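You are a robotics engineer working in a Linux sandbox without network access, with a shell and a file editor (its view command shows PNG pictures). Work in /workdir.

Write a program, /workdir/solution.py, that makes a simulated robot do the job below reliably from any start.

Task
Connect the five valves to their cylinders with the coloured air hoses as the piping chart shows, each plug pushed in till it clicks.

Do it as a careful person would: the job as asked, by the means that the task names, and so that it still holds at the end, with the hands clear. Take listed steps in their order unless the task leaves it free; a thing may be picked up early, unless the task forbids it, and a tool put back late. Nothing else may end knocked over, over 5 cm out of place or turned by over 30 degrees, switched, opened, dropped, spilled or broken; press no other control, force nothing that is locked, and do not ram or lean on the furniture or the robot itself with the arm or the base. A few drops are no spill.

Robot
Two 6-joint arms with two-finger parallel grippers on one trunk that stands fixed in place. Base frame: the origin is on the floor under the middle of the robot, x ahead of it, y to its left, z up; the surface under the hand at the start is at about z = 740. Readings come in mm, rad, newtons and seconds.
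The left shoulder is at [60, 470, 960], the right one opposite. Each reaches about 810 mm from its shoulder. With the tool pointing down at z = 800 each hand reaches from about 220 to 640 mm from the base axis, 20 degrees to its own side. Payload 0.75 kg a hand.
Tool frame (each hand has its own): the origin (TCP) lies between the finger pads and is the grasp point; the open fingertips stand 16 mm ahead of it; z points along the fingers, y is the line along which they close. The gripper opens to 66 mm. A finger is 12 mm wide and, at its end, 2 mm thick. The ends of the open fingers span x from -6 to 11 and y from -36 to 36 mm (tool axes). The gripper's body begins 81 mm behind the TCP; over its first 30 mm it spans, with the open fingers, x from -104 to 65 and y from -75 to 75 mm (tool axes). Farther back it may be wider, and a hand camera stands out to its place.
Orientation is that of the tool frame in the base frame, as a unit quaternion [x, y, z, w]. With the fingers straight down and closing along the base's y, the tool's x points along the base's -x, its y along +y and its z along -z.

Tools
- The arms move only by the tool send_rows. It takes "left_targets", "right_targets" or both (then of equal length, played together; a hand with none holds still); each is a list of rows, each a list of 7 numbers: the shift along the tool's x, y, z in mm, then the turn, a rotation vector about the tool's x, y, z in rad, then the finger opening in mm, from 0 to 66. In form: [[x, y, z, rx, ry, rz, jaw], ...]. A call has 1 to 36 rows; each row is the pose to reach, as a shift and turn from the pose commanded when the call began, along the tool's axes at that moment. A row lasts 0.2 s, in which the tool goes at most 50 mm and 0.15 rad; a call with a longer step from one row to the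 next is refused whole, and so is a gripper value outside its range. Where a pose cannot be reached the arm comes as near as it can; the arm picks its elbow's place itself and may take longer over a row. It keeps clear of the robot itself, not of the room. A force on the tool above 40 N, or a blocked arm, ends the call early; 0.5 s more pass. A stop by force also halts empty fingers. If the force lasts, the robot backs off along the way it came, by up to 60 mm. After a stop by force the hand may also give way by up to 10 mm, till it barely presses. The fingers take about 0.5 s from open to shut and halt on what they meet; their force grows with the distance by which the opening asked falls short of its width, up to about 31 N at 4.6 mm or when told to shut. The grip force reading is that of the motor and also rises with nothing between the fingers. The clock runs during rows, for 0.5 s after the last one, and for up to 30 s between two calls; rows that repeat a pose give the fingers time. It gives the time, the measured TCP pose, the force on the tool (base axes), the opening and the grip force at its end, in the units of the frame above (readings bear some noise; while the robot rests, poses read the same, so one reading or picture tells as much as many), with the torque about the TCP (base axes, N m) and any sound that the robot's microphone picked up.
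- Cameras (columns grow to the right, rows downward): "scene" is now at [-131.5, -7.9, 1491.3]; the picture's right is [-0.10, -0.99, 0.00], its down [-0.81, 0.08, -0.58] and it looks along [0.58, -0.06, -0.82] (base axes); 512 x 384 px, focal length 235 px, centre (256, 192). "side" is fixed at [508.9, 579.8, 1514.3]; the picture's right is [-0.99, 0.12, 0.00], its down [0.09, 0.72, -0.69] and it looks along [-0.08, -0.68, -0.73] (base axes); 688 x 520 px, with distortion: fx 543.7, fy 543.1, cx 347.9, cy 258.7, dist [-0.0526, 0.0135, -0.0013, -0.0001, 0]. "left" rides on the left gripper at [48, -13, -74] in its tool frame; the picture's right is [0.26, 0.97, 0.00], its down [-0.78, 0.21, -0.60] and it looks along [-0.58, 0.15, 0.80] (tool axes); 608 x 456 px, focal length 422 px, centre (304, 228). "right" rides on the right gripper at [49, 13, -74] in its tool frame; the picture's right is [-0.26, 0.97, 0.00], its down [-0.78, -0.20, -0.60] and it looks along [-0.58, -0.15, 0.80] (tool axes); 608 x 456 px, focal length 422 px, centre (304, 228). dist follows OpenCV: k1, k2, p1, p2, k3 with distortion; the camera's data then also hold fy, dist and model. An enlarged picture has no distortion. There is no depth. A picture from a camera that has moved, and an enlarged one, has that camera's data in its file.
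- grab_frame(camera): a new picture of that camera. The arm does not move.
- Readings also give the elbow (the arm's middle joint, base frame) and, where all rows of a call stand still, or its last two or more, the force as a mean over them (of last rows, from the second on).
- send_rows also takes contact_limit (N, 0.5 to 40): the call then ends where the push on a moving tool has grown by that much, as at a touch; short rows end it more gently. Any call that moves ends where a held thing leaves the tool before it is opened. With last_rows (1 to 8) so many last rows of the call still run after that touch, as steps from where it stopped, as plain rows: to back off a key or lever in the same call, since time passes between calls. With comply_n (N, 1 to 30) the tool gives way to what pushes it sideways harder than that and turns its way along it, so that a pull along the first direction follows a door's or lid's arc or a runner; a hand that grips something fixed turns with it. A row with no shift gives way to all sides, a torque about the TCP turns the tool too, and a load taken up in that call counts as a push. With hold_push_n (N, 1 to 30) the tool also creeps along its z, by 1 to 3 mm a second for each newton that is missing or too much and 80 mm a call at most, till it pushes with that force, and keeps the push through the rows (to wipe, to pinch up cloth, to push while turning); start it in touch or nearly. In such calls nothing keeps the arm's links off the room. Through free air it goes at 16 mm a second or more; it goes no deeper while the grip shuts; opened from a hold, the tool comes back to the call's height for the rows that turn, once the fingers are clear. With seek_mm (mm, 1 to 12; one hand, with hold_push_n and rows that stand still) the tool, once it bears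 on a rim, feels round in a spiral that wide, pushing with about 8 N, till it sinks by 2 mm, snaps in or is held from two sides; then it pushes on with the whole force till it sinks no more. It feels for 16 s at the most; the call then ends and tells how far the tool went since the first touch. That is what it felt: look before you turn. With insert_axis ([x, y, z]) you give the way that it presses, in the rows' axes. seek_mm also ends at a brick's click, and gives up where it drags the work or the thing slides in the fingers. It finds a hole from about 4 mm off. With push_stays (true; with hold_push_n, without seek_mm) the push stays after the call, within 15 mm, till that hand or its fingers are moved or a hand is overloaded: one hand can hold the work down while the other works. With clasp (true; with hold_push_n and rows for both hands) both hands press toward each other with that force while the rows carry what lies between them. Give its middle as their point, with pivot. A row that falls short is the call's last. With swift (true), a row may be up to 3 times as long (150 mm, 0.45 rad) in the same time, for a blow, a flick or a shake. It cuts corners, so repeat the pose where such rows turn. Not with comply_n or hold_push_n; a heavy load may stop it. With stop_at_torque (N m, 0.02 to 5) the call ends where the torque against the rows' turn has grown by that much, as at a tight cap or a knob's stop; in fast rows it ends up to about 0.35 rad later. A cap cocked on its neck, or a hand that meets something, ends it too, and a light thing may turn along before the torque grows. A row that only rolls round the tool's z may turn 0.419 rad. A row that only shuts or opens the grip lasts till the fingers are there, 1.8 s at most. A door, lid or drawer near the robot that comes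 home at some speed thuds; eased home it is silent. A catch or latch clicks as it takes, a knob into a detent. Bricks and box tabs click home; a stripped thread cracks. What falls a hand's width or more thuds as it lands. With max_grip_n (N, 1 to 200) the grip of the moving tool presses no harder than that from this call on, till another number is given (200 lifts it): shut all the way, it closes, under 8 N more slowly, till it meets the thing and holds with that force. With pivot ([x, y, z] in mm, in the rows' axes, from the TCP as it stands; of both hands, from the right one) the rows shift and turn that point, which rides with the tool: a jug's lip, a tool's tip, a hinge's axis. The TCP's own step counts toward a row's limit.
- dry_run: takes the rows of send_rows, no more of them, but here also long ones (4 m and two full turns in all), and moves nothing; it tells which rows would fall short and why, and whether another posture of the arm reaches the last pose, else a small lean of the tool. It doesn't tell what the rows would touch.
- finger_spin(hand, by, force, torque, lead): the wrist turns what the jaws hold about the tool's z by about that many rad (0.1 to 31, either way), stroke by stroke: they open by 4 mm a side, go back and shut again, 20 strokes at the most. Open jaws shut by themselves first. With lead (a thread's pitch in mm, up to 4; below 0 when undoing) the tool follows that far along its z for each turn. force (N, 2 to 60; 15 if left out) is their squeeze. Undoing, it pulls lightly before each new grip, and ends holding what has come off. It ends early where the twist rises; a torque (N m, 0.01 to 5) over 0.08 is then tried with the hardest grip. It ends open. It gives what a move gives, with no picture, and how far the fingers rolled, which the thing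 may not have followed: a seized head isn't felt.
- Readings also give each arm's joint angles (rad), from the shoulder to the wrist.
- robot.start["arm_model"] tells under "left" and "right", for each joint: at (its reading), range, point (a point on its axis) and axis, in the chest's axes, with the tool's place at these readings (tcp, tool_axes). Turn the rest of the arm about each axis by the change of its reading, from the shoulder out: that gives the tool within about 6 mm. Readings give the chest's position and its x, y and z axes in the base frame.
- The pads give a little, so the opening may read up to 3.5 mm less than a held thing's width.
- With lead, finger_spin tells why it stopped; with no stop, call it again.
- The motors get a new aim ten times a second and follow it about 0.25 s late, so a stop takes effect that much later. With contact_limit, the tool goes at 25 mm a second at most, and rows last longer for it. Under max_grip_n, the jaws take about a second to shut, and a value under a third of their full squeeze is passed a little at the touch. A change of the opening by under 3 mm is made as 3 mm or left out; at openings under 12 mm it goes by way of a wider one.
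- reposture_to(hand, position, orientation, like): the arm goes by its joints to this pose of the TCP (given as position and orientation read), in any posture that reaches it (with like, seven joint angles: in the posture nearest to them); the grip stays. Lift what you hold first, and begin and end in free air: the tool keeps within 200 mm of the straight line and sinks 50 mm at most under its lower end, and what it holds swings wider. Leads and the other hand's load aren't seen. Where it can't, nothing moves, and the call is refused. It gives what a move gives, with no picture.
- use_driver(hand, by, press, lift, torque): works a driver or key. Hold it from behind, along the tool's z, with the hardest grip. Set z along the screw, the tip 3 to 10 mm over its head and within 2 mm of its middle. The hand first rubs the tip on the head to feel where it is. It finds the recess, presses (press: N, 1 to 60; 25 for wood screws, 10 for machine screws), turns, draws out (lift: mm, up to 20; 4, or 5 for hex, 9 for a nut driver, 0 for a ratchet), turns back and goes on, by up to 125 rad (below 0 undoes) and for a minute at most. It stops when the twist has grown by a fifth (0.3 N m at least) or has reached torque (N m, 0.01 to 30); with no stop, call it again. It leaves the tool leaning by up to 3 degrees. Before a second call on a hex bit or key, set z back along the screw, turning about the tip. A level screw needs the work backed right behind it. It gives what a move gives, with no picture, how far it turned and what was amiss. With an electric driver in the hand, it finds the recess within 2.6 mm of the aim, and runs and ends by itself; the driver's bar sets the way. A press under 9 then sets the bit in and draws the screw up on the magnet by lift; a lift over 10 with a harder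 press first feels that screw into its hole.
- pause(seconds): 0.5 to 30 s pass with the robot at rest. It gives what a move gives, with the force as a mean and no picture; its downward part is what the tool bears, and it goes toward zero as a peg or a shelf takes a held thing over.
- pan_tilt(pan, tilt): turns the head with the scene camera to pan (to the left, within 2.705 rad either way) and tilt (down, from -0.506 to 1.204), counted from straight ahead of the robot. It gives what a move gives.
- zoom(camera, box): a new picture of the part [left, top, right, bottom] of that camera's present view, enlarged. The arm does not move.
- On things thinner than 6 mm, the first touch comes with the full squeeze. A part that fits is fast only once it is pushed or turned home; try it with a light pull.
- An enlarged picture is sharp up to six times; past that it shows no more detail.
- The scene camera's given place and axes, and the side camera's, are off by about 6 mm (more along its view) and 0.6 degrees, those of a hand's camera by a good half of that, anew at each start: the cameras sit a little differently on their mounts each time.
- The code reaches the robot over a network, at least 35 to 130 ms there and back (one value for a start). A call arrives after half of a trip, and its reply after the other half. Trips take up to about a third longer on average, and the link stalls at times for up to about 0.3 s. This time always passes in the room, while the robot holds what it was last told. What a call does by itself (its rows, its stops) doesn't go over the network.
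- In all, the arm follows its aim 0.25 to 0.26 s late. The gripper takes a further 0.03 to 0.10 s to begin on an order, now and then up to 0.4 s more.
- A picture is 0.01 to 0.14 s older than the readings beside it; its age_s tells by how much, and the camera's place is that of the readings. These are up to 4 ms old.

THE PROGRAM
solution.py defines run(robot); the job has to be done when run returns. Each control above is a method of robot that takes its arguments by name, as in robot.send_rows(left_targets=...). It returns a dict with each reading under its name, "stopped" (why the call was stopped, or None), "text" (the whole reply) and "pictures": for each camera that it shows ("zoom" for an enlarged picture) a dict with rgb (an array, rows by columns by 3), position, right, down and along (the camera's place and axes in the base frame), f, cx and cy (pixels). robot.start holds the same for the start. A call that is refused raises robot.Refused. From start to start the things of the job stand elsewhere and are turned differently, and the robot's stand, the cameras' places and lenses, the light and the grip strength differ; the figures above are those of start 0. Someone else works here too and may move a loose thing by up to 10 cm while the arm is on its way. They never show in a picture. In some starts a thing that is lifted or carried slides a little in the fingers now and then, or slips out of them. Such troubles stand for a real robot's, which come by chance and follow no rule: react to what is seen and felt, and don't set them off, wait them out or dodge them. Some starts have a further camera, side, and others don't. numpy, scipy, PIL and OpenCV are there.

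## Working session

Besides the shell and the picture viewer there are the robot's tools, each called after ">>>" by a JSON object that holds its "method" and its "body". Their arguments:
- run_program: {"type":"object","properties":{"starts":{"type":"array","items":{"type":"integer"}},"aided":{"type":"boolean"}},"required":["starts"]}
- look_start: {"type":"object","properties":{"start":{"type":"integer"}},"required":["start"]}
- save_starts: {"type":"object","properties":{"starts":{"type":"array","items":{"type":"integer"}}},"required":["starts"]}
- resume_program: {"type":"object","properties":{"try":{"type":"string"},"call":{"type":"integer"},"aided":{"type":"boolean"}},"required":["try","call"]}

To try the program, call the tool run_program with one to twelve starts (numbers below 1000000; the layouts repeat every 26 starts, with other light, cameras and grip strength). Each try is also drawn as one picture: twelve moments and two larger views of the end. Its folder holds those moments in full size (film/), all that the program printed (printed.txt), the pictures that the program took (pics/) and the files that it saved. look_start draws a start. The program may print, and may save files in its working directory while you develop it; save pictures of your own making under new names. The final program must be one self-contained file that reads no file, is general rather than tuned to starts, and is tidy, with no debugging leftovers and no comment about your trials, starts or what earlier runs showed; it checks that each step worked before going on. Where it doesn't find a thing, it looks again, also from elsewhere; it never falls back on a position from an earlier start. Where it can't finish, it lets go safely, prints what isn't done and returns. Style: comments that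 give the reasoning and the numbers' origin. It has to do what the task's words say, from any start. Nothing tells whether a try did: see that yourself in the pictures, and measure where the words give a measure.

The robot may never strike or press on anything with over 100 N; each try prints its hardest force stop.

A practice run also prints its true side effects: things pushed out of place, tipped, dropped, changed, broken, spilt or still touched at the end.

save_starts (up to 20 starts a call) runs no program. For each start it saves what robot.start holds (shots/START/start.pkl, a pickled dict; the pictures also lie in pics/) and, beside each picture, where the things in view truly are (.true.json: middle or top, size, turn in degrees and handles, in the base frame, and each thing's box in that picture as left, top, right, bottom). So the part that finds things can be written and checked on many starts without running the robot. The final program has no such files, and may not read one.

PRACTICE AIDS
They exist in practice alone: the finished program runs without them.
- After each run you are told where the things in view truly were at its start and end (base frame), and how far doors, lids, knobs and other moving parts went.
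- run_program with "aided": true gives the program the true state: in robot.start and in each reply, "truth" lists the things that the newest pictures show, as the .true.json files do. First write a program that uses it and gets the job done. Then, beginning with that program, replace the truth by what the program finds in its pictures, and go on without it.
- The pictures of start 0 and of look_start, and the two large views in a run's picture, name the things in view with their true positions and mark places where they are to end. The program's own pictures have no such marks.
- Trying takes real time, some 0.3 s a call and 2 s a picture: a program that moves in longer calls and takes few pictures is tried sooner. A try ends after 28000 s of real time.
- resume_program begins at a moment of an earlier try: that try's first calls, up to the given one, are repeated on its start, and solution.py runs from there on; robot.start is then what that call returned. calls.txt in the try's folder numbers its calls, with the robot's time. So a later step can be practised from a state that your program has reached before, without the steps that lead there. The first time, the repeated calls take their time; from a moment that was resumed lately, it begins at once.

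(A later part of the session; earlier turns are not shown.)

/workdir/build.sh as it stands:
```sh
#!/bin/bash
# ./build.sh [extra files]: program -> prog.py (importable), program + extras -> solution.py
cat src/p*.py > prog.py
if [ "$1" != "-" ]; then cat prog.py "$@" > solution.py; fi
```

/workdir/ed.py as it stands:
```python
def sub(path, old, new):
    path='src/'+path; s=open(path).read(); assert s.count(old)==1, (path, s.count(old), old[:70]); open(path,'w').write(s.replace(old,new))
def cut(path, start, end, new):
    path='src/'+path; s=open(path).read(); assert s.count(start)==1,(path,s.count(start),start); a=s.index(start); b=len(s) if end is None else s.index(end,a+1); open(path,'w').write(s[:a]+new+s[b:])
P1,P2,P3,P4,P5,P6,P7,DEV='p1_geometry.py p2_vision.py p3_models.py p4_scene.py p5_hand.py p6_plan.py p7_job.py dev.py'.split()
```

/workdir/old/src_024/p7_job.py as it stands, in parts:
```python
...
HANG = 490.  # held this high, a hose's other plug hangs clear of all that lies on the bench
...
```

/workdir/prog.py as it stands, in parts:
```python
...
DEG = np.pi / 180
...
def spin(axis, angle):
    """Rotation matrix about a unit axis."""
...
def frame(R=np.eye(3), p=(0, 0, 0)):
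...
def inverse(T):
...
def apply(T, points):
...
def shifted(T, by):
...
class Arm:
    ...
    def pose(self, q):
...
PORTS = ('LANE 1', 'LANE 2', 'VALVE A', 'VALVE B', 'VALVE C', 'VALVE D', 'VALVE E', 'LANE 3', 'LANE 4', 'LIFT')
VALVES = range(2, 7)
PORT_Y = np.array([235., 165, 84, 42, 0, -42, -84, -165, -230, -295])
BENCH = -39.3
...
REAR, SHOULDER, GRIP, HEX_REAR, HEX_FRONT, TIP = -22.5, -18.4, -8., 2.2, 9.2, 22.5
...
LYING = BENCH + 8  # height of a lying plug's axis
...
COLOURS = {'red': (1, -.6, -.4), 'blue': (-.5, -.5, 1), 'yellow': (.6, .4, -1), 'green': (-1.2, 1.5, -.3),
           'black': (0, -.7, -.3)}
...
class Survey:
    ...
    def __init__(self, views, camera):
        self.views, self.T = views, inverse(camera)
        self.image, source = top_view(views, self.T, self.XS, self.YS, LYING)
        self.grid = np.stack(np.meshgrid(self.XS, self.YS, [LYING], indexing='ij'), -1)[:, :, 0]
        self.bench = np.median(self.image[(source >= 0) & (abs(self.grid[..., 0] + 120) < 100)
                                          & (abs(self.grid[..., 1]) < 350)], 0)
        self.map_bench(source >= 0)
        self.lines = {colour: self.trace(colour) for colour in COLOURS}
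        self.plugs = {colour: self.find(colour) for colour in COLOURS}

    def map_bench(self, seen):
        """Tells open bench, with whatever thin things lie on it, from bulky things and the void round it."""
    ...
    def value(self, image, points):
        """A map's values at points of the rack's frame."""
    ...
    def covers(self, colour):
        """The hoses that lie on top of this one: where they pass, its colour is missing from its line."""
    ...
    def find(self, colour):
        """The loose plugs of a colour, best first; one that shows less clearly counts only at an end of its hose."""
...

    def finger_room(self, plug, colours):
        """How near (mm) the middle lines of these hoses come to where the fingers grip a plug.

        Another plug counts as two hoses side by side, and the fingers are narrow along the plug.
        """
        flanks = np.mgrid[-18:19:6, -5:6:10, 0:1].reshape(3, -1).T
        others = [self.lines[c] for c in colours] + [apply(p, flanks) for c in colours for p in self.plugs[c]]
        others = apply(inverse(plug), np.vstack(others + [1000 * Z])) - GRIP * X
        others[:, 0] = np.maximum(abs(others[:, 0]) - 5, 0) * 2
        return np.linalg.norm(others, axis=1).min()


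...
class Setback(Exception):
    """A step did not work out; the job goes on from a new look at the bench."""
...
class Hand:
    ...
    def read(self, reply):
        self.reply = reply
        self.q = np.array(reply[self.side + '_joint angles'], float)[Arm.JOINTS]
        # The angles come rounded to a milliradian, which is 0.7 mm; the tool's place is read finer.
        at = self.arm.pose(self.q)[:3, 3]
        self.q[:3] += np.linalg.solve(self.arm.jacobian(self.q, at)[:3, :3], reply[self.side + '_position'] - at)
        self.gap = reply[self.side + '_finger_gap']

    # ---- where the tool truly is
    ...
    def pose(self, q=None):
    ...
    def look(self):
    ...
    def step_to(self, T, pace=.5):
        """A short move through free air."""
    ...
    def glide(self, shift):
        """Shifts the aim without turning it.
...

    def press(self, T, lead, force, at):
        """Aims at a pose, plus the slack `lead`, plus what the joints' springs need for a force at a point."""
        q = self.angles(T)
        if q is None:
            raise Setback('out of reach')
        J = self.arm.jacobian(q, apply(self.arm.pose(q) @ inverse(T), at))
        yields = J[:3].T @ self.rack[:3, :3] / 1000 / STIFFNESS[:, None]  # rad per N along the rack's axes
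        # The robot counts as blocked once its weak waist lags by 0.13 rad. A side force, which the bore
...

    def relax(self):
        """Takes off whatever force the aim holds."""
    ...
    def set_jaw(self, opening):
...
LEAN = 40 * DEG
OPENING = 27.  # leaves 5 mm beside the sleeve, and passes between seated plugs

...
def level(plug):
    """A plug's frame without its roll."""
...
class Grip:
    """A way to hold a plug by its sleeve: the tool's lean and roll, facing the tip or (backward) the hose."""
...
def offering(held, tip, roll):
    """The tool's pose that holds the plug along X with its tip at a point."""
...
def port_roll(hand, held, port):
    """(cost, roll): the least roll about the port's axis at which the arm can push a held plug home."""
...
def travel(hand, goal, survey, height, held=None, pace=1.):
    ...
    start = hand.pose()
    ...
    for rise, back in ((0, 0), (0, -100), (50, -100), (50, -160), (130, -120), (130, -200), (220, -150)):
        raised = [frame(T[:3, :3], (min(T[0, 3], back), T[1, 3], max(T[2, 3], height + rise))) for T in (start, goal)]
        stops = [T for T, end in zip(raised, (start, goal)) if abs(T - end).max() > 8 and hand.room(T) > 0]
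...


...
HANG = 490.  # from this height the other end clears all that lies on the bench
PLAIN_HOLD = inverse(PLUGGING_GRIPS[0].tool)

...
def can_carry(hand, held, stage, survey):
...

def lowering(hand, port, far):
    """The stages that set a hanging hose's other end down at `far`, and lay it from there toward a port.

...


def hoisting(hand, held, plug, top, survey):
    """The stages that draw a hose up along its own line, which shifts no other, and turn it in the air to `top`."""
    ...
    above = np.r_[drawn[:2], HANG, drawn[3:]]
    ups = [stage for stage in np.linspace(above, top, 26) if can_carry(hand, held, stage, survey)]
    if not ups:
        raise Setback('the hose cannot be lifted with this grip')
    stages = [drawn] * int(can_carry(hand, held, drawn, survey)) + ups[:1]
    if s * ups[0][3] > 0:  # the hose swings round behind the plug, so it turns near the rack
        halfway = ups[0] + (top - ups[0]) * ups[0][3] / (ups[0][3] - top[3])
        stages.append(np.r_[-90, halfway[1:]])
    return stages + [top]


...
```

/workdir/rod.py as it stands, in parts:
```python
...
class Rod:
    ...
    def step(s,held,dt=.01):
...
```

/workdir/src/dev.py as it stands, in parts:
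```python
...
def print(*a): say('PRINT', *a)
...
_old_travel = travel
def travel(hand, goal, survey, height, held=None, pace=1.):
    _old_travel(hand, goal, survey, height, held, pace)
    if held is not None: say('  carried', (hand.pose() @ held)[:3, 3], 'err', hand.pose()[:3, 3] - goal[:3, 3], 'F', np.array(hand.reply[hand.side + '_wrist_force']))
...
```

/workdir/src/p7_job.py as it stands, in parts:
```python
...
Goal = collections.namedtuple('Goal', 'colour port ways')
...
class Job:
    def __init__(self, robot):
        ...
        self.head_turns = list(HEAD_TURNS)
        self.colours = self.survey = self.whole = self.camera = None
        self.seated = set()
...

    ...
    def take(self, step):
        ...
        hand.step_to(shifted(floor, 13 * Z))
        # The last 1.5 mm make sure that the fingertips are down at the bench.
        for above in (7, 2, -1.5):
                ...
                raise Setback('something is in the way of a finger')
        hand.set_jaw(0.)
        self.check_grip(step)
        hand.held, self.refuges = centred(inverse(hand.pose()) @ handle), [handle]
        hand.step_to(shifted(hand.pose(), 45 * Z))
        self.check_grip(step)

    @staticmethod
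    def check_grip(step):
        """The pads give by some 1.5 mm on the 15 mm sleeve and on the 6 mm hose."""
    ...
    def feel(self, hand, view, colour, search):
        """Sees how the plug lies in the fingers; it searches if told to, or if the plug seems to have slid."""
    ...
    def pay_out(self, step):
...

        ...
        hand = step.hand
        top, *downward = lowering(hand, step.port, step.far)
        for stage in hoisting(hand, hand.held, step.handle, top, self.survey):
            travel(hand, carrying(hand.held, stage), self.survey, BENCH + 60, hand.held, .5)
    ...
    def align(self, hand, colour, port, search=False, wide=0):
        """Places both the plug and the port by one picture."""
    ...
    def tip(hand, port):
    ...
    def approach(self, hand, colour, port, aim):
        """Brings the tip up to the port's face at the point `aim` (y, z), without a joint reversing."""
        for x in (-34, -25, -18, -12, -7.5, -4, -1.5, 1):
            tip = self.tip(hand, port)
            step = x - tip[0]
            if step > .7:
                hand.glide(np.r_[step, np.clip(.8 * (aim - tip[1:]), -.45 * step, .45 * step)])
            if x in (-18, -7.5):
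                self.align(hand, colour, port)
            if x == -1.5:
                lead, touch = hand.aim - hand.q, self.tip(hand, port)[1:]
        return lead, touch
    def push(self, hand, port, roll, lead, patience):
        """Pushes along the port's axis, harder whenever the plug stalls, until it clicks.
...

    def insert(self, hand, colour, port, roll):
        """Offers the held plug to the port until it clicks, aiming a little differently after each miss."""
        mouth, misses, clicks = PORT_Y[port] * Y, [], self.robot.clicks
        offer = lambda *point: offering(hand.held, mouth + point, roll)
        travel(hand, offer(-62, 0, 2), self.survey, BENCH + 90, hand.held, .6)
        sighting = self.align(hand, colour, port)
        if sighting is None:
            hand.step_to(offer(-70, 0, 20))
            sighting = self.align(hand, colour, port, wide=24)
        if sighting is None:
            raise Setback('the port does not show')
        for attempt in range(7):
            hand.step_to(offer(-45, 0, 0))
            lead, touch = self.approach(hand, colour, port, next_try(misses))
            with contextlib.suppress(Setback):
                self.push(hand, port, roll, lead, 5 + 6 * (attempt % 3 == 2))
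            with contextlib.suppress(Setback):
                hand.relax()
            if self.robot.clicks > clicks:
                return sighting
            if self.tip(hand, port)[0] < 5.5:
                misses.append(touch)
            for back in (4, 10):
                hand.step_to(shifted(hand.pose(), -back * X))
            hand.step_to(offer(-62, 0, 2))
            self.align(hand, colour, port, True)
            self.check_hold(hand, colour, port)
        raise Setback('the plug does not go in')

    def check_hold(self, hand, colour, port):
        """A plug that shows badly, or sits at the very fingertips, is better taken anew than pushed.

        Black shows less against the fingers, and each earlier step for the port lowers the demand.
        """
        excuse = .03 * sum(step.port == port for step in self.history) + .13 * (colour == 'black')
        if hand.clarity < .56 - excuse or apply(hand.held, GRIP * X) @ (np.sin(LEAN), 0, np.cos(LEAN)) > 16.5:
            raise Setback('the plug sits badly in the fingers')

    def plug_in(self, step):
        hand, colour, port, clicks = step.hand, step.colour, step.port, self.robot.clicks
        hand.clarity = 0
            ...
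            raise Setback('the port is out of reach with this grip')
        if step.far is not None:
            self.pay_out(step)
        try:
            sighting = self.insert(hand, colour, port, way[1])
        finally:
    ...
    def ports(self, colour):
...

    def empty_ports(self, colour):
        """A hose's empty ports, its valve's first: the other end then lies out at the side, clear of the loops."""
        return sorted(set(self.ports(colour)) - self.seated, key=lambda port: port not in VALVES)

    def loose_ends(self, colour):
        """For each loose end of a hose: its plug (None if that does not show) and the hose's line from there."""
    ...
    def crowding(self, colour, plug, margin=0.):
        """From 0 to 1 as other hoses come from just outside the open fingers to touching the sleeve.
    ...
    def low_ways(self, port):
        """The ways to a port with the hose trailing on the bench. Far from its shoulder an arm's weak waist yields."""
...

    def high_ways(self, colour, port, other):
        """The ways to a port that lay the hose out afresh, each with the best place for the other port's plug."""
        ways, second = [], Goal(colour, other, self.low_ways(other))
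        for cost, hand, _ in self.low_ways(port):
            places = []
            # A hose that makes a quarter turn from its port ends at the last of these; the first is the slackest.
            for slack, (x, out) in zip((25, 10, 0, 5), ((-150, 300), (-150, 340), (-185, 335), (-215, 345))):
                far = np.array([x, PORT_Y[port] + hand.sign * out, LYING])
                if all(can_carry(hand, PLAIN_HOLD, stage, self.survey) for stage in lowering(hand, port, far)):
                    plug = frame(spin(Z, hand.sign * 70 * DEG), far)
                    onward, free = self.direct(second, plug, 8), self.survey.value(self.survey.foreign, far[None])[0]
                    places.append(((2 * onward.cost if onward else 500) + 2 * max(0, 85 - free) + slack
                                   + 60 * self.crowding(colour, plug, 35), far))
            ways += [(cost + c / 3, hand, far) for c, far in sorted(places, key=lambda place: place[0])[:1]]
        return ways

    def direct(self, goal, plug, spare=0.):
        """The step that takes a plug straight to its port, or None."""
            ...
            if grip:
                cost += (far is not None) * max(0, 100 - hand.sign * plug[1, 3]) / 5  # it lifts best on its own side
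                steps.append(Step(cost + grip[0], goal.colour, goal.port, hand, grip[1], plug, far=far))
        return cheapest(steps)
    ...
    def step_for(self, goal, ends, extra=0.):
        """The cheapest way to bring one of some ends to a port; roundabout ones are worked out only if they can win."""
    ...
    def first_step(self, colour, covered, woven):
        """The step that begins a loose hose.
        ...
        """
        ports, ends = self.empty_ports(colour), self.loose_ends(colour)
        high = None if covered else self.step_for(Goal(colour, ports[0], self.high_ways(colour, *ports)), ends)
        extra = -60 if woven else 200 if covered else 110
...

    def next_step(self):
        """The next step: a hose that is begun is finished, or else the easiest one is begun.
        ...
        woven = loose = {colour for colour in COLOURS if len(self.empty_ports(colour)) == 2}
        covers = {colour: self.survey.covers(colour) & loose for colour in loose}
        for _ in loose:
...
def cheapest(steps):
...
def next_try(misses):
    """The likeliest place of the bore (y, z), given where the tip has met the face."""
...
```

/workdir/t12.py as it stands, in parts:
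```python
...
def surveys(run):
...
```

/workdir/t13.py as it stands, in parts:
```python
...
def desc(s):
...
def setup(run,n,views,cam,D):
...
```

View /workdir/v/a.png

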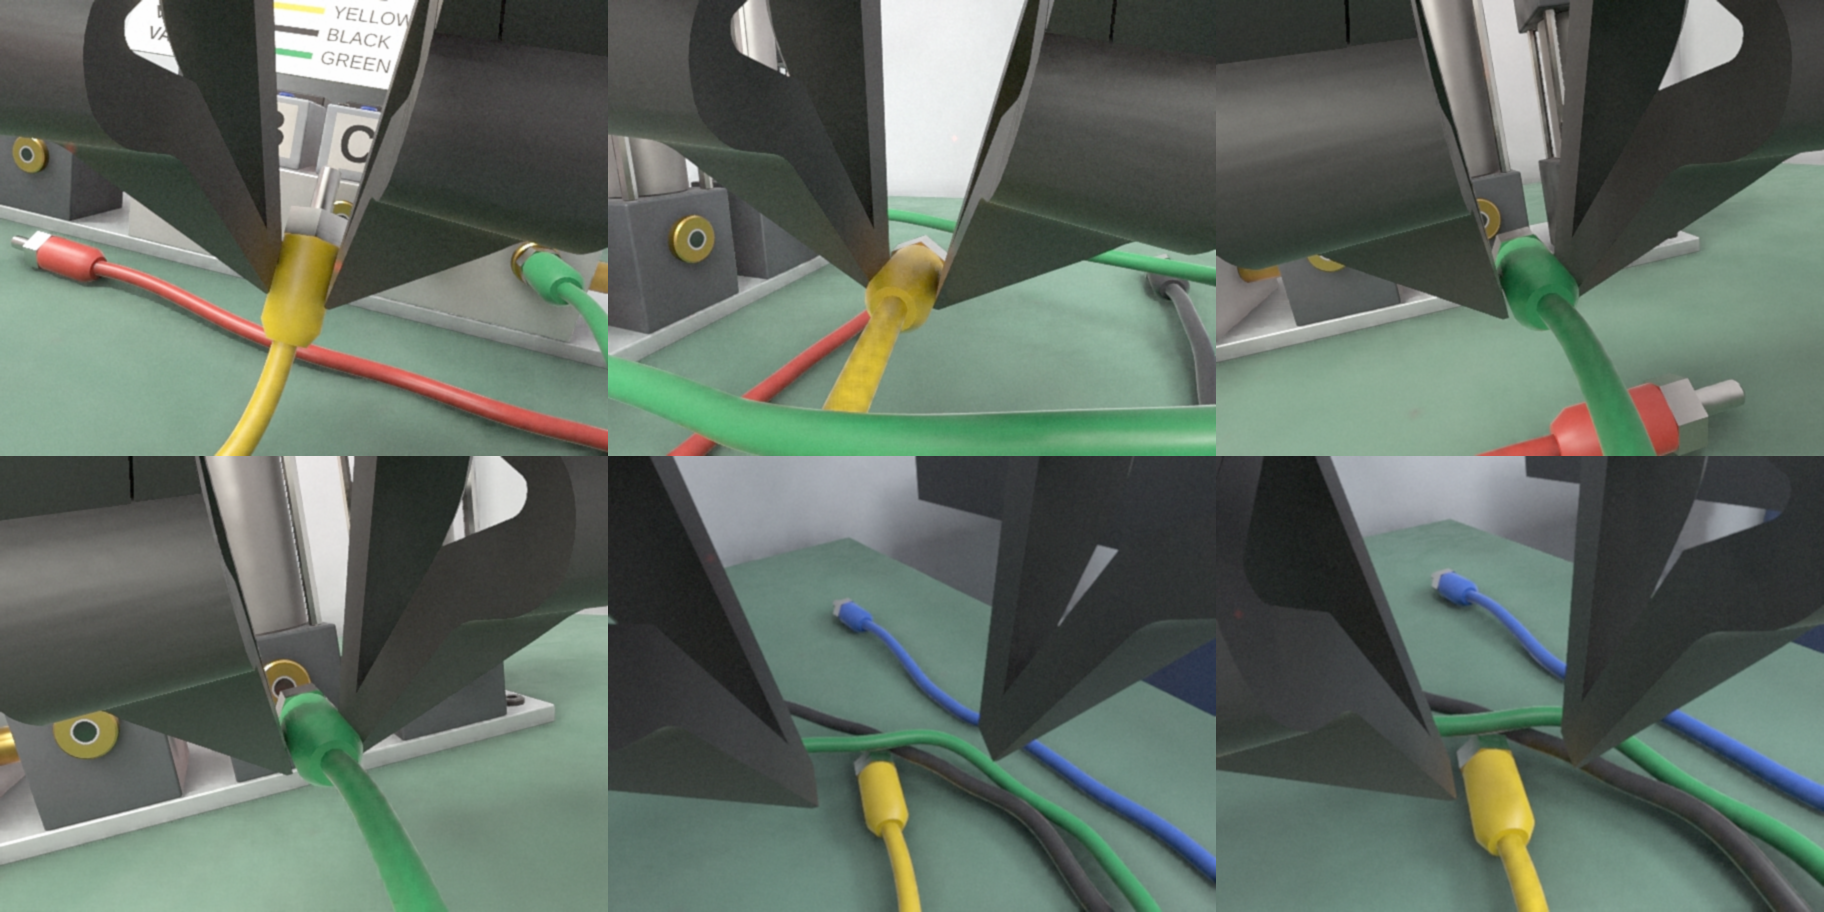

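```bash
cd /workdir && cat > e_a.py <<'EOF'
from ed import *
sub(P5,"""        self.gap = reply[self.side + '_finger_gap']
""","""        self.gap, self.force = reply[self.side + '_finger_gap'], reply[self.side + '_wrist_force']
""")
sub(P5,"""    def press(self, T, lead, force, at):
""","""    def sink(self, point, heights):
        \"\"\"Glides down to heights over a point until something bears the hand; friction alone reads up to 6 N.\"\"\"
        for height in heights:
            if self.force[2] < 12:
                self.glide(point + height * Z - self.pose()[:3, 3])

    def press(self, T, lead, force, at):
""")
cut(P7,"        # The last 1.5 mm make sure","        hand.set_jaw(0.)","""        hand.sink(floor[:3, 3], (7, 2, -1.5))  # the last 1.5 mm make sure that the fingertips are at the bench
        if hand.pose()[2, 3] - goal[2, 3] > 3.5:
            # A fingertip may stand on something beside the plug; nearer the plug it slips down between the two.
            hand.set_jaw(11. if step.bare else 19.)
            hand.sink(goal[:3, 3], (0,))
            if hand.pose()[2, 3] - goal[2, 3] > 4.5:
                raise Setback('something is in the way of a finger')
""")
sub(P7,"""        hand.step_to(shifted(hand.pose(), 45 * Z))
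        self.check_grip(step)
""","""        if not step.bare and self.survey.near(apply(handle, 18 * X), set(COLOURS) - {step.colour}) < 20:
            # A hose over the nipple would be lifted with it and catch on the fingers.
            hand.step_to(shifted(hand.pose(), 5 * Z - 28 * level(handle)[:3, 0]))
        hand.step_to(shifted(hand.pose(), 45 * Z))
        self.check_grip(step)
""")
sub(P4,"""    def finger_room(self, plug, colours):
""","""    def near(self, point, colours):
        \"\"\"How near these hoses come to a point.\"\"\"
        return np.linalg.norm(np.vstack([self.lines[c] for c in colours] + [1000 * Z]) - point, axis=1).min()

    def finger_room(self, plug, colours):
""")
sub(P4,"""        self.plugs = {colour: self.find(colour) for colour in COLOURS}
""","""        self.plugs = {colour: self.find(colour) for colour in COLOURS}
        self.over = {colour: self.covers(colour) for colour in COLOURS}
""")
sub(P7,"self.survey.covers(colour) & loose","self.survey.over[colour] & loose")
# heights
sub(P6,"def travel(hand, goal, survey, height, held=None, pace=1.):\n    \"\"\"Goes to a pose at no less than a height on the way, and higher or farther from the rack if need be.\"\"\"",
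 "def travel(hand, goal, survey, held=None, pace=1.):\n    \"\"\"Goes to a pose over the top of all hoses, and higher or farther from the rack if need be.\"\"\"")
sub(P6,"max(T[2, 3], height + rise)","max(T[2, 3], OVERHEAD + rise)")
sub(P6,"OPENING = 27.","OVERHEAD = BENCH + 100  # the fingertips then clear the hoses, which arch up to 50 mm from their ports\nOPENING = 27.")
import re
s=open('src/p7_job.py').read();s=re.sub(r'self\.survey, BENCH \+ \d+','self.survey',s);open('src/p7_job.py','w').write(s)
sub(DEV,"def travel(hand, goal, survey, height, held=None, pace=1.):\n    _old_travel(hand, goal, survey, height, held, pace)","def travel(hand, goal, survey, held=None, pace=1.):\n    _old_travel(hand, goal, survey, held, pace)")
# lowering
cut(P6,"def lowering(","def hoisting(",'''def lowering(hand, held, port, far, survey):
    """The stages that set a hanging hose's other end down at `far` and lay it from there toward a port, or None.

    The plug points along the bench until the hose lies, for the bench is shallower than a hose is long.
    """
    s, y, stages = hand.sign, PORT_Y[port], []
    for stage in ((far[0] + 17, far[1] - s * 120, HANG, -s * 82, 0), (far[0] + 17, far[1] - s * 120, 415, -s * 82, 0),
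                  (far[0] * .7, far[1] - s * 330, 268, -s * 67, 10),
                  (-80, y + s * max(s * (far[1] - y) - 370, -60), 156, -s * 32, 10)):
        # An arm at full stretch stays a little to its own side, and lower for that.
        nearby = (stage + k * np.array([0, s * 15, -8, 0, 0]) for k in range(1 if stage[2] > 400 else 5))
        stages.append(next((near for near in nearby if can_carry(hand, held, near, survey)), None))
    return None if any(stage is None for stage in stages) else stages


''')
sub(P6,'''    ups = [stage for stage in np.linspace(above, top, 26) if can_carry(hand, held, stage, survey)]
    if not ups:
        raise Setback('the hose cannot be lifted with this grip')
    stages = [drawn] * int(can_carry(hand, held, drawn, survey)) + ups[:1]
    if s * ups[0][3] > 0:  # the hose swings round behind the plug, so it turns near the rack
        halfway = ups[0] + (top - ups[0]) * ups[0][3] / (ups[0][3] - top[3])
''','''    up = next((stage for stage in np.linspace(above, top, 26) if can_carry(hand, held, stage, survey)), top)
    stages = [drawn, up] if can_carry(hand, held, drawn, survey) else [up]
    if s * up[3] > 0:  # the hose swings round behind the plug, so it turns near the rack
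        halfway = up + (top - up) * up[3] / (up[3] - top[3])
''')
sub(P7,"""        top, *downward = lowering(hand, step.port, step.far)
""","""        stages = lowering(hand, hand.held, step.port, step.far, self.survey)
        if stages is None:
            raise Setback('the hose cannot be laid out with this grip')
        top, *downward = stages
""")
cut(P7,"    def high_ways(","    def direct(",'''    def high_ways(self, colour, port, other):
        """The ways to a port that lay the hose out afresh, each with the best place for the other port's plug."""
        ways, second = [], Goal(colour, other, self.low_ways(other))
        for cost, hand, _ in self.low_ways(port):
            places = []
            for awkward, x, out in FAR_PLACES:
                far = np.array([x, PORT_Y[port] + hand.sign * out, LYING])
                plug = frame(spin(Z, hand.sign * 80 * DEG), far - 15 * X)  # it slides a little as it lands
                onward, free = self.direct(second, plug, 8), self.survey.value(self.survey.foreign, far[None])[0]
                if onward and lowering(hand, PLAIN_HOLD, port, far, self.survey):
                    places.append((onward.cost + awkward + max(0, 85 - free) + 40 * self.crowding(colour, plug, 35), far))
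            ways += [(cost + c / 2, hand, far) for c, far in sorted(places, key=lambda place: place[0])[:1]]
        return ways

''')
sub(P6,"PLAIN_HOLD = ","""# Where a hose can end that makes a quarter turn from its port: how awkward it is, x, and how far to the side.
FAR_PLACES = ((0, -185, 335), (3, -215, 345), (5, -150, 340), (12, -150, 300), (25, -130, 270))
PLAIN_HOLD = """)
sub(P7,"""                cost += (far is not None) * max(0, 100 - hand.sign * plug[1, 3]) / 5  # it lifts best on its own side
""","""                if far is not None:  # from the other side a hose is not drawn out first, but torn up under any loops
                    cost += max(0, 100 - hand.sign * plug[1, 3]) * (.7 if self.survey.over[goal.colour] else .2)
""")
cut(P7,"        ports, ends = self.empty_ports(colour), self.loose_ends(colour)\n","    def next_step(",'''        ports, ends, steps = self.empty_ports(colour), self.loose_ends(colour), []
        for port, other in () if covered else (ports, ports[::-1]):
            steps.append(self.step_for(Goal(colour, port, self.high_ways(colour, port, other)), ends))
        extra = -60 if woven else 250
        if not any(step and step.cost < extra for step in steps):
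            for port, end in zip(ports, sorted(ends, key=lambda end: -end[1][0, 1])):
                steps.append(self.step_for(Goal(colour, port, self.low_ways(port)), [end], extra + 20 * (port in VALVES)))
        return cheapest(steps)

''')
cut(P7,"    def empty_ports(self, colour):","    def loose_ends(",'''    def empty_ports(self, colour):
        return [port for port in self.ports(colour) if port not in self.seated]

''')
# insertion
sub(P7,"""        \"\"\"Brings the tip up to the port's face at the point `aim` (y, z), without a joint reversing.\"\"\"
""","""        \"\"\"Brings the tip up to the port's face at the point `aim` (y, z), without a joint reversing.

        Gives the aim's lead and where the tip touches, or None if the plug has turned in the fingers.
        \"\"\"
""")
sub(P7,"""                self.align(hand, colour, port)
            if x == -1.5:
""","""                before = hand.held[:3, 0]
                self.align(hand, colour, port)
                if hand.held[:3, 0] @ before < np.cos(2.5 * DEG):
                    return None
            if x == -1.5:
""")
cut(P7,"    def insert(self","        if step.far is not None:\n            self.pay_out",'''    def insert(self, hand, colour, port, roll):
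        """Offers the held plug to the port until it clicks, aiming a little differently after each miss."""
        mouth, misses, clicks = PORT_Y[port] * Y, [], self.robot.clicks
        offer = lambda *point: offering(hand.held, mouth + point, roll)
        travel(hand, offer(-62, 0, 2), self.survey, hand.held, .6)
        sighting = self.align(hand, colour, port)
        if sighting is None:
            hand.step_to(offer(-70, 0, 20))
            sighting = self.align(hand, colour, port, wide=24)
        if sighting is None:
            raise Setback('the port does not show')
        for attempt in range(7):
            roll = self.check_hold(hand, colour, port)
            hand.step_to(offer(-45, 0, 0))
            arrival = self.approach(hand, colour, port, next_try(misses))
            if arrival:
                with contextlib.suppress(Setback):
                    self.push(hand, port, roll, arrival[0], 5 + 6 * (attempt % 3 == 2))
                with contextlib.suppress(Setback):
                    hand.relax()
                if self.robot.clicks > clicks:
                    return sighting
                if self.tip(hand, port)[0] < 5.5:
                    misses.append(arrival[1])
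                for back in (4, 10):
                    hand.step_to(shifted(hand.pose(), -back * X))
            hand.step_to(offer(-62, 0, 2))
            self.align(hand, colour, port, True)
        raise Setback('the plug does not go in')

    def check_hold(self, hand, colour, port):
        """The roll for pushing the plug home as it is held now.

        A plug that shows badly, or sits at the very fingertips, is better taken anew than pushed.
        Black shows less against the fingers, and each earlier step for the port lowers the demand.
        """
        excuse = .03 * sum(step.port == port for step in self.history) + .13 * (colour == 'black')
        if hand.clarity < .56 - excuse or apply(hand.held, GRIP * X) @ (np.sin(LEAN), 0, np.cos(LEAN)) > 16.5:
            raise Setback('the plug sits badly in the fingers')
        way = port_roll(hand, hand.held, port)
        if way is None:
            raise Setback('the port is out of reach with this grip')
        return way[1]

    def plug_in(self, step):
        hand, colour, port, clicks = step.hand, step.colour, step.port, self.robot.clicks
        hand.clarity = 0
        self.feel(hand, hand.look(), colour, True)
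        roll = self.check_hold(hand, colour, port)
''')
sub(P7,"sighting = self.insert(hand, colour, port, way[1])","sighting = self.insert(hand, colour, port, roll)")
EOF
python3 e_a.py && ./build.sh src/dev.py && cat > t24.py <<'EOF'
from t13 import *
for s in (0,2,3,4,5,6,7,8,9,10,11,12):
    run='runs/022_start%d'%s;n,views,cam,D=next(iter(surveys(run)));j=setup(run,n,views,cam,D)
    t=time.time();st=j.next_step();print(s,j.hands[0].rack[:2,3].round(),desc(st),'%.1fs'%(time.time()-t))
    for c in ('red','yellow'):
        p=j.empty_ports(c);print('    ',desc(j.first_step(c,False,False)),[(PORTS[a],w[1].side,round(w[0])) for a,b in (p,p[::-1]) for w in j.high_ways(c,a,b)])
h=j.hands[1]
for lean in (40,36,33,30,28,25,45,50,55): print(lean,[(lambda r:r and (round(r[0]),round(r[1]/DEG)))(port_roll(h,inverse(Grip(lean*DEG,0).tool),p)) for p in (4,5,6,7,8,9)])
EOF
python3 t24.py
```

```text
0 [534. -26.] green VALVE E right cost 153 [ -57. -225.] -84 lean 40 roll 12   far [-185. -419.] 6.4s
     red VALVE A left cost 89 [-143.  108.] 100 lean 0 roll 0   -> [-167.  228.] 100 [('VALVE A', 'left', 20)]
     yellow VALVE C left cost 144 [-33. 164.] 89 lean 0 roll 36 back  -> [-141.  244.] 89 [('VALVE C', 'left', 47)]
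2 [536. -41.] green VALVE E right cost 129 [ -93. -216.] -87 lean 40 roll 0   far [-185. -419.] 2.3s
     red VALVE A left cost 30 [-67. 285.] 75 lean 40 roll 0   far [-130.  354.] [('VALVE A', 'left', 20)]
     yellow VALVE C left cost 143 [-68. 127.] 92 lean 0 roll -18   -> [-115.  247.] 92 [('VALVE C', 'left', 57)]
3 [531. -82.] red VALVE A left cost 176 [-117.  281.] 92 lean 40 roll -12   far [-130.  354.] 1.3s
     red VALVE A left cost 53 [-117.  281.] 92 lean 40 roll -12   far [-130.  354.] [('VALVE A', 'left', 38)]
     yellow VALVE C right cost 115 [ -59. -141.] -93 lean 40 roll 24   far [-150. -340.] [('LANE 2', 'right', 137), ('VALVE C', 'left', 119), ('VALVE C', 'right', 78)]
4 [480. -31.] green VALVE E right cost 137 [-125. -280.] -89 lean 40 roll 0   far [-150. -424.] 3.0s
     red VALVE A left cost 122 [-40. 116.] 86 lean 0 roll -18   -> [-115.  316.] 86 [('VALVE A', 'left', 20)]
     yellow VALVE C left cost 45 [-114.  249.] 98 lean 40 roll 0   far [-150.  340.] [('VALVE C', 'left', 45)]
5 [528. -83.] black VALVE D right cost 206 [-256. -325.] -90 lean 40 roll -12   far [-185. -377.] 1.4s
     red VALVE A left cost 113 [-114.  121.] 92 lean 0 roll 0   -> [-115.  281.] 92 [('VALVE A', 'left', 32)]
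     yellow VALVE C right cost 67 [ -81. -293.] -89 lean 40 roll 0   far [-185. -335.] [('LANE 2', 'right', 125), ('VALVE C', 'left', 110), ('VALVE C', 'right', 61)]
6 [538. -82.] red LANE 1 left cost 52 [-88. 293.] 103 lean 0 roll 0 back  -> [-115.  333.] 103 6.4s
     red LANE 1 left cost 73 [-88. 293.] 103 lean 0 roll 0 back  -> [-115.  333.] 103 [('LANE 1', 'left', 10), ('VALVE A', 'left', 37)]
     yellow VALVE C right cost 72 [-117. -154.] -83 lean 40 roll 0   far [-130. -270.] [('LANE 2', 'right', 132), ('VALVE C', 'left', 118), ('VALVE C', 'right', 72)]
7 [540. -21.] yellow LANE 2 left cost 39 [-45. 298.] 89 lean 20 roll 0 back  -> [-115.  298.] 89 3.1s
     None [('VALVE A', 'left', 28)]
     yellow VALVE C left cost 116 [-45. 298.] 89 lean 20 roll 0 back  -> [-115.  298.] 89 [('VALVE C', 'left', 62)]
8 [486. -35.] black VALVE D right cost 150 [ -82. -367.] -72 lean 40 roll 0   far [-150. -382.] 3.3s
     red VALVE A left cost 82 [-117.   81.] 104 lean 0 roll 0   -> [-193.  201.] 104 [('VALVE A', 'left', 20)]
     yellow VALVE C left cost 144 [-25. 213.] 87 lean 0 roll 36 back  -> [-115.  213.] 87 [('VALVE C', 'left', 49)]
9 [528. -33.] green LANE 4 right cost 59 [-142. -258.] -101 lean 40 roll 0    3.1s
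     red VALVE A left cost 28 [-191.  244.] 94 lean 40 roll 0   far [-150.  384.] [('VALVE A', 'left', 28)]
     yellow VALVE C left cost 155 [-31. 201.] 89 lean 0 roll 36 back  -> [-167.  321.] 89 [('VALVE C', 'left', 51)]
10 [532. -25.] yellow VALVE C left cost 147 [-34. 315.] 87 lean 0 roll 0 back  -> [-115.  315.] 87 3.0s
     red VALVE A left cost 77 [-120.  199.] 95 lean 20 roll 0   -> [-115.  239.] 95 [('VALVE A', 'left', 20)]
     yellow VALVE C left cost 110 [-34. 315.] 87 lean 0 roll 0 back  -> [-115.  315.] 87 [('VALVE C', 'left', 51)]
11 [533. -35.] green VALVE E right cost 172 [-133. -313.] -86 lean 40 roll 0   far [-185. -419.] 4.7s
     red VALVE A left cost 93 [-126.   60.] 97 lean 0 roll 0   -> [-167.  220.] 97 [('VALVE A', 'left', 20)]
     yellow VALVE C left cost 162 [-43. 125.] 87 lean 0 roll 36 back  -> [-141.  205.] 87 [('VALVE C', 'left', 53)]
12 [480. -83.] green VALVE E right cost 127 [ -54. -109.] -95 lean 0 roll -18 back  -> [-193. -109.] -95 5.1s
     red VALVE A left cost 33 [-190.  265.] 102 lean 40 roll 0   far [-130.  354.] [('VALVE A', 'left', 32)]
     yellow VALVE C right cost 58 [-116. -330.] -93 lean 40 roll 0   far [-185. -335.] [('LANE 2', 'right', 113), ('VALVE C', 'left', 98), ('VALVE C', 'right', 58)]
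40 [(0, 0), (0, 0), (0, 0), (0, 0), (8, -8), (9, -8)]
36 [(0, 0), (0, 0), (0, 0), (12, 0), (19, -8), (26, 24)]
33 [(0, 0), (0, 0), (0, 0), (24, -24), None, (32, 32)]
30 [(0, 0), (0, 0), (0, 0), (24, -24), None, (32, 32)]
28 [(0, 0), (0, 0), (0, 0), (24, -24), None, (32, 32)]
25 [(0, 0), (0, 0), (0, 0), (29, -24), None, (32, 32)]
45 [(0, 0), (0, 0), (0, 0), (0, 0), (0, 0), (8, -8)]
50 [(0, 0), (0, 0), (0, 0), (0, 0), (8, -8), (8, -8)]
55 [(0, 0), (0, 0), (0, 0), (0, 0), (8, -8), (16, -16)]
```

```bash
cd /workdir && cat > e_a.py <<'EOF'
from ed import *
sub(P7,"""        for cost, hand, _ in self.low_ways(port):
            places = []
""","""        # A hand lays the hose to its own side. Were the other port not there too, the hose would have to cross itself.
        for cost, hand, _ in (way for way in self.low_ways(port) if way[1].sign * (port - other) > 0):
            places = []
""")
cut(P7,"        extra = -60 if woven else 250\n","    def next_step(",'''        extra = -60 if woven else 250 if covered else 130
        if len(ends) == 2 and not any(step and step.cost < extra for step in steps):
            ends.sort(key=lambda end: -end[1][0, 1])
            for port, end, side in zip(ports, ends, (1, -1)):
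                # A hose whose other end lies straight before the port springs out over the bench's edge.
                risk = 2 * max(0, 300 - side * (PORT_Y[port] - end[1][-1, 1]))
                steps.append(self.step_for(Goal(colour, port, self.low_ways(port)), [end], extra + risk))
        return cheapest(steps)

''')
EOF
python3 e_a.py && ./build.sh src/dev.py && python3 t24.py | grep -v -e '^ *red' | head -24 | cut -c1-150
```

```text
0 [534. -26.] green VALVE E right cost 153 [ -57. -225.] -84 lean 40 roll 12   far [-185. -419.] 3.7s
     yellow VALVE C left cost 144 [-33. 164.] 89 lean 0 roll 36 back  -> [-141.  244.] 89 [('VALVE C', 'left', 47)]
2 [536. -41.] green VALVE E right cost 129 [ -93. -216.] -87 lean 40 roll 0   far [-185. -419.] 2.2s
     yellow VALVE C left cost 143 [-68. 127.] 92 lean 0 roll -18   -> [-115.  247.] 92 [('VALVE C', 'left', 57)]
3 [531. -82.] red VALVE A left cost 176 [-117.  281.] 92 lean 40 roll -12   far [-130.  354.] 1.1s
     yellow VALVE C right cost 167 [ -59. -141.] -93 lean 40 roll 24    [('LANE 2', 'right', 137), ('VALVE C', 'left', 119)]
4 [480. -31.] green VALVE E right cost 137 [-125. -280.] -89 lean 40 roll 0   far [-150. -424.] 2.8s
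     yellow VALVE C left cost 45 [-114.  249.] 98 lean 40 roll 0   far [-150.  340.] [('VALVE C', 'left', 45)]
5 [528. -83.] black VALVE D right cost 206 [-256. -325.] -90 lean 40 roll -12   far [-185. -377.] 1.5s
     yellow LANE 2 right cost 131 [ -81. -293.] -89 lean 40 roll 0   far [-185. -170.] [('LANE 2', 'right', 125), ('VALVE C', 'left', 110)]
6 [538. -82.] red LANE 1 left cost 52 [-88. 293.] 103 lean 0 roll 0 back  -> [-115.  333.] 103 5.9s
     yellow LANE 2 right cost 132 [-117. -154.] -83 lean 40 roll 0   far [-150. -175.] [('LANE 2', 'right', 132), ('VALVE C', 'left', 118)]
7 [540. -21.] yellow LANE 2 left cost 39 [-45. 298.] 89 lean 20 roll 0 back  -> [-115.  298.] 89 2.7s
     None [('VALVE A', 'left', 28)]
     yellow VALVE C left cost 116 [-45. 298.] 89 lean 20 roll 0 back  -> [-115.  298.] 89 [('VALVE C', 'left', 62)]
8 [486. -35.] black VALVE D right cost 150 [ -82. -367.] -72 lean 40 roll 0   far [-150. -382.] 3.5s
     yellow VALVE C left cost 144 [-25. 213.] 87 lean 0 roll 36 back  -> [-115.  213.] 87 [('VALVE C', 'left', 49)]
9 [528. -33.] green LANE 4 right cost 59 [-142. -258.] -101 lean 40 roll 0    3.5s
     yellow VALVE C left cost 155 [-31. 201.] 89 lean 0 roll 36 back  -> [-167.  321.] 89 [('VALVE C', 'left', 51)]
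10 [532. -25.] yellow VALVE C left cost 147 [-34. 315.] 87 lean 0 roll 0 back  -> [-115.  315.] 87 2.6s
     yellow VALVE C left cost 110 [-34. 315.] 87 lean 0 roll 0 back  -> [-115.  315.] 87 [('VALVE C', 'left', 51)]
11 [533. -35.] green VALVE E right cost 172 [-133. -313.] -86 lean 40 roll 0   far [-185. -419.] 4.3s
     yellow VALVE C left cost 162 [-43. 125.] 87 lean 0 roll 36 back  -> [-141.  205.] 87 [('VALVE C', 'left', 53)]
12 [480. -83.] green VALVE E right cost 127 [ -54. -109.] -95 lean 0 roll -18 back  -> [-193. -109.] -95 4.7s
```

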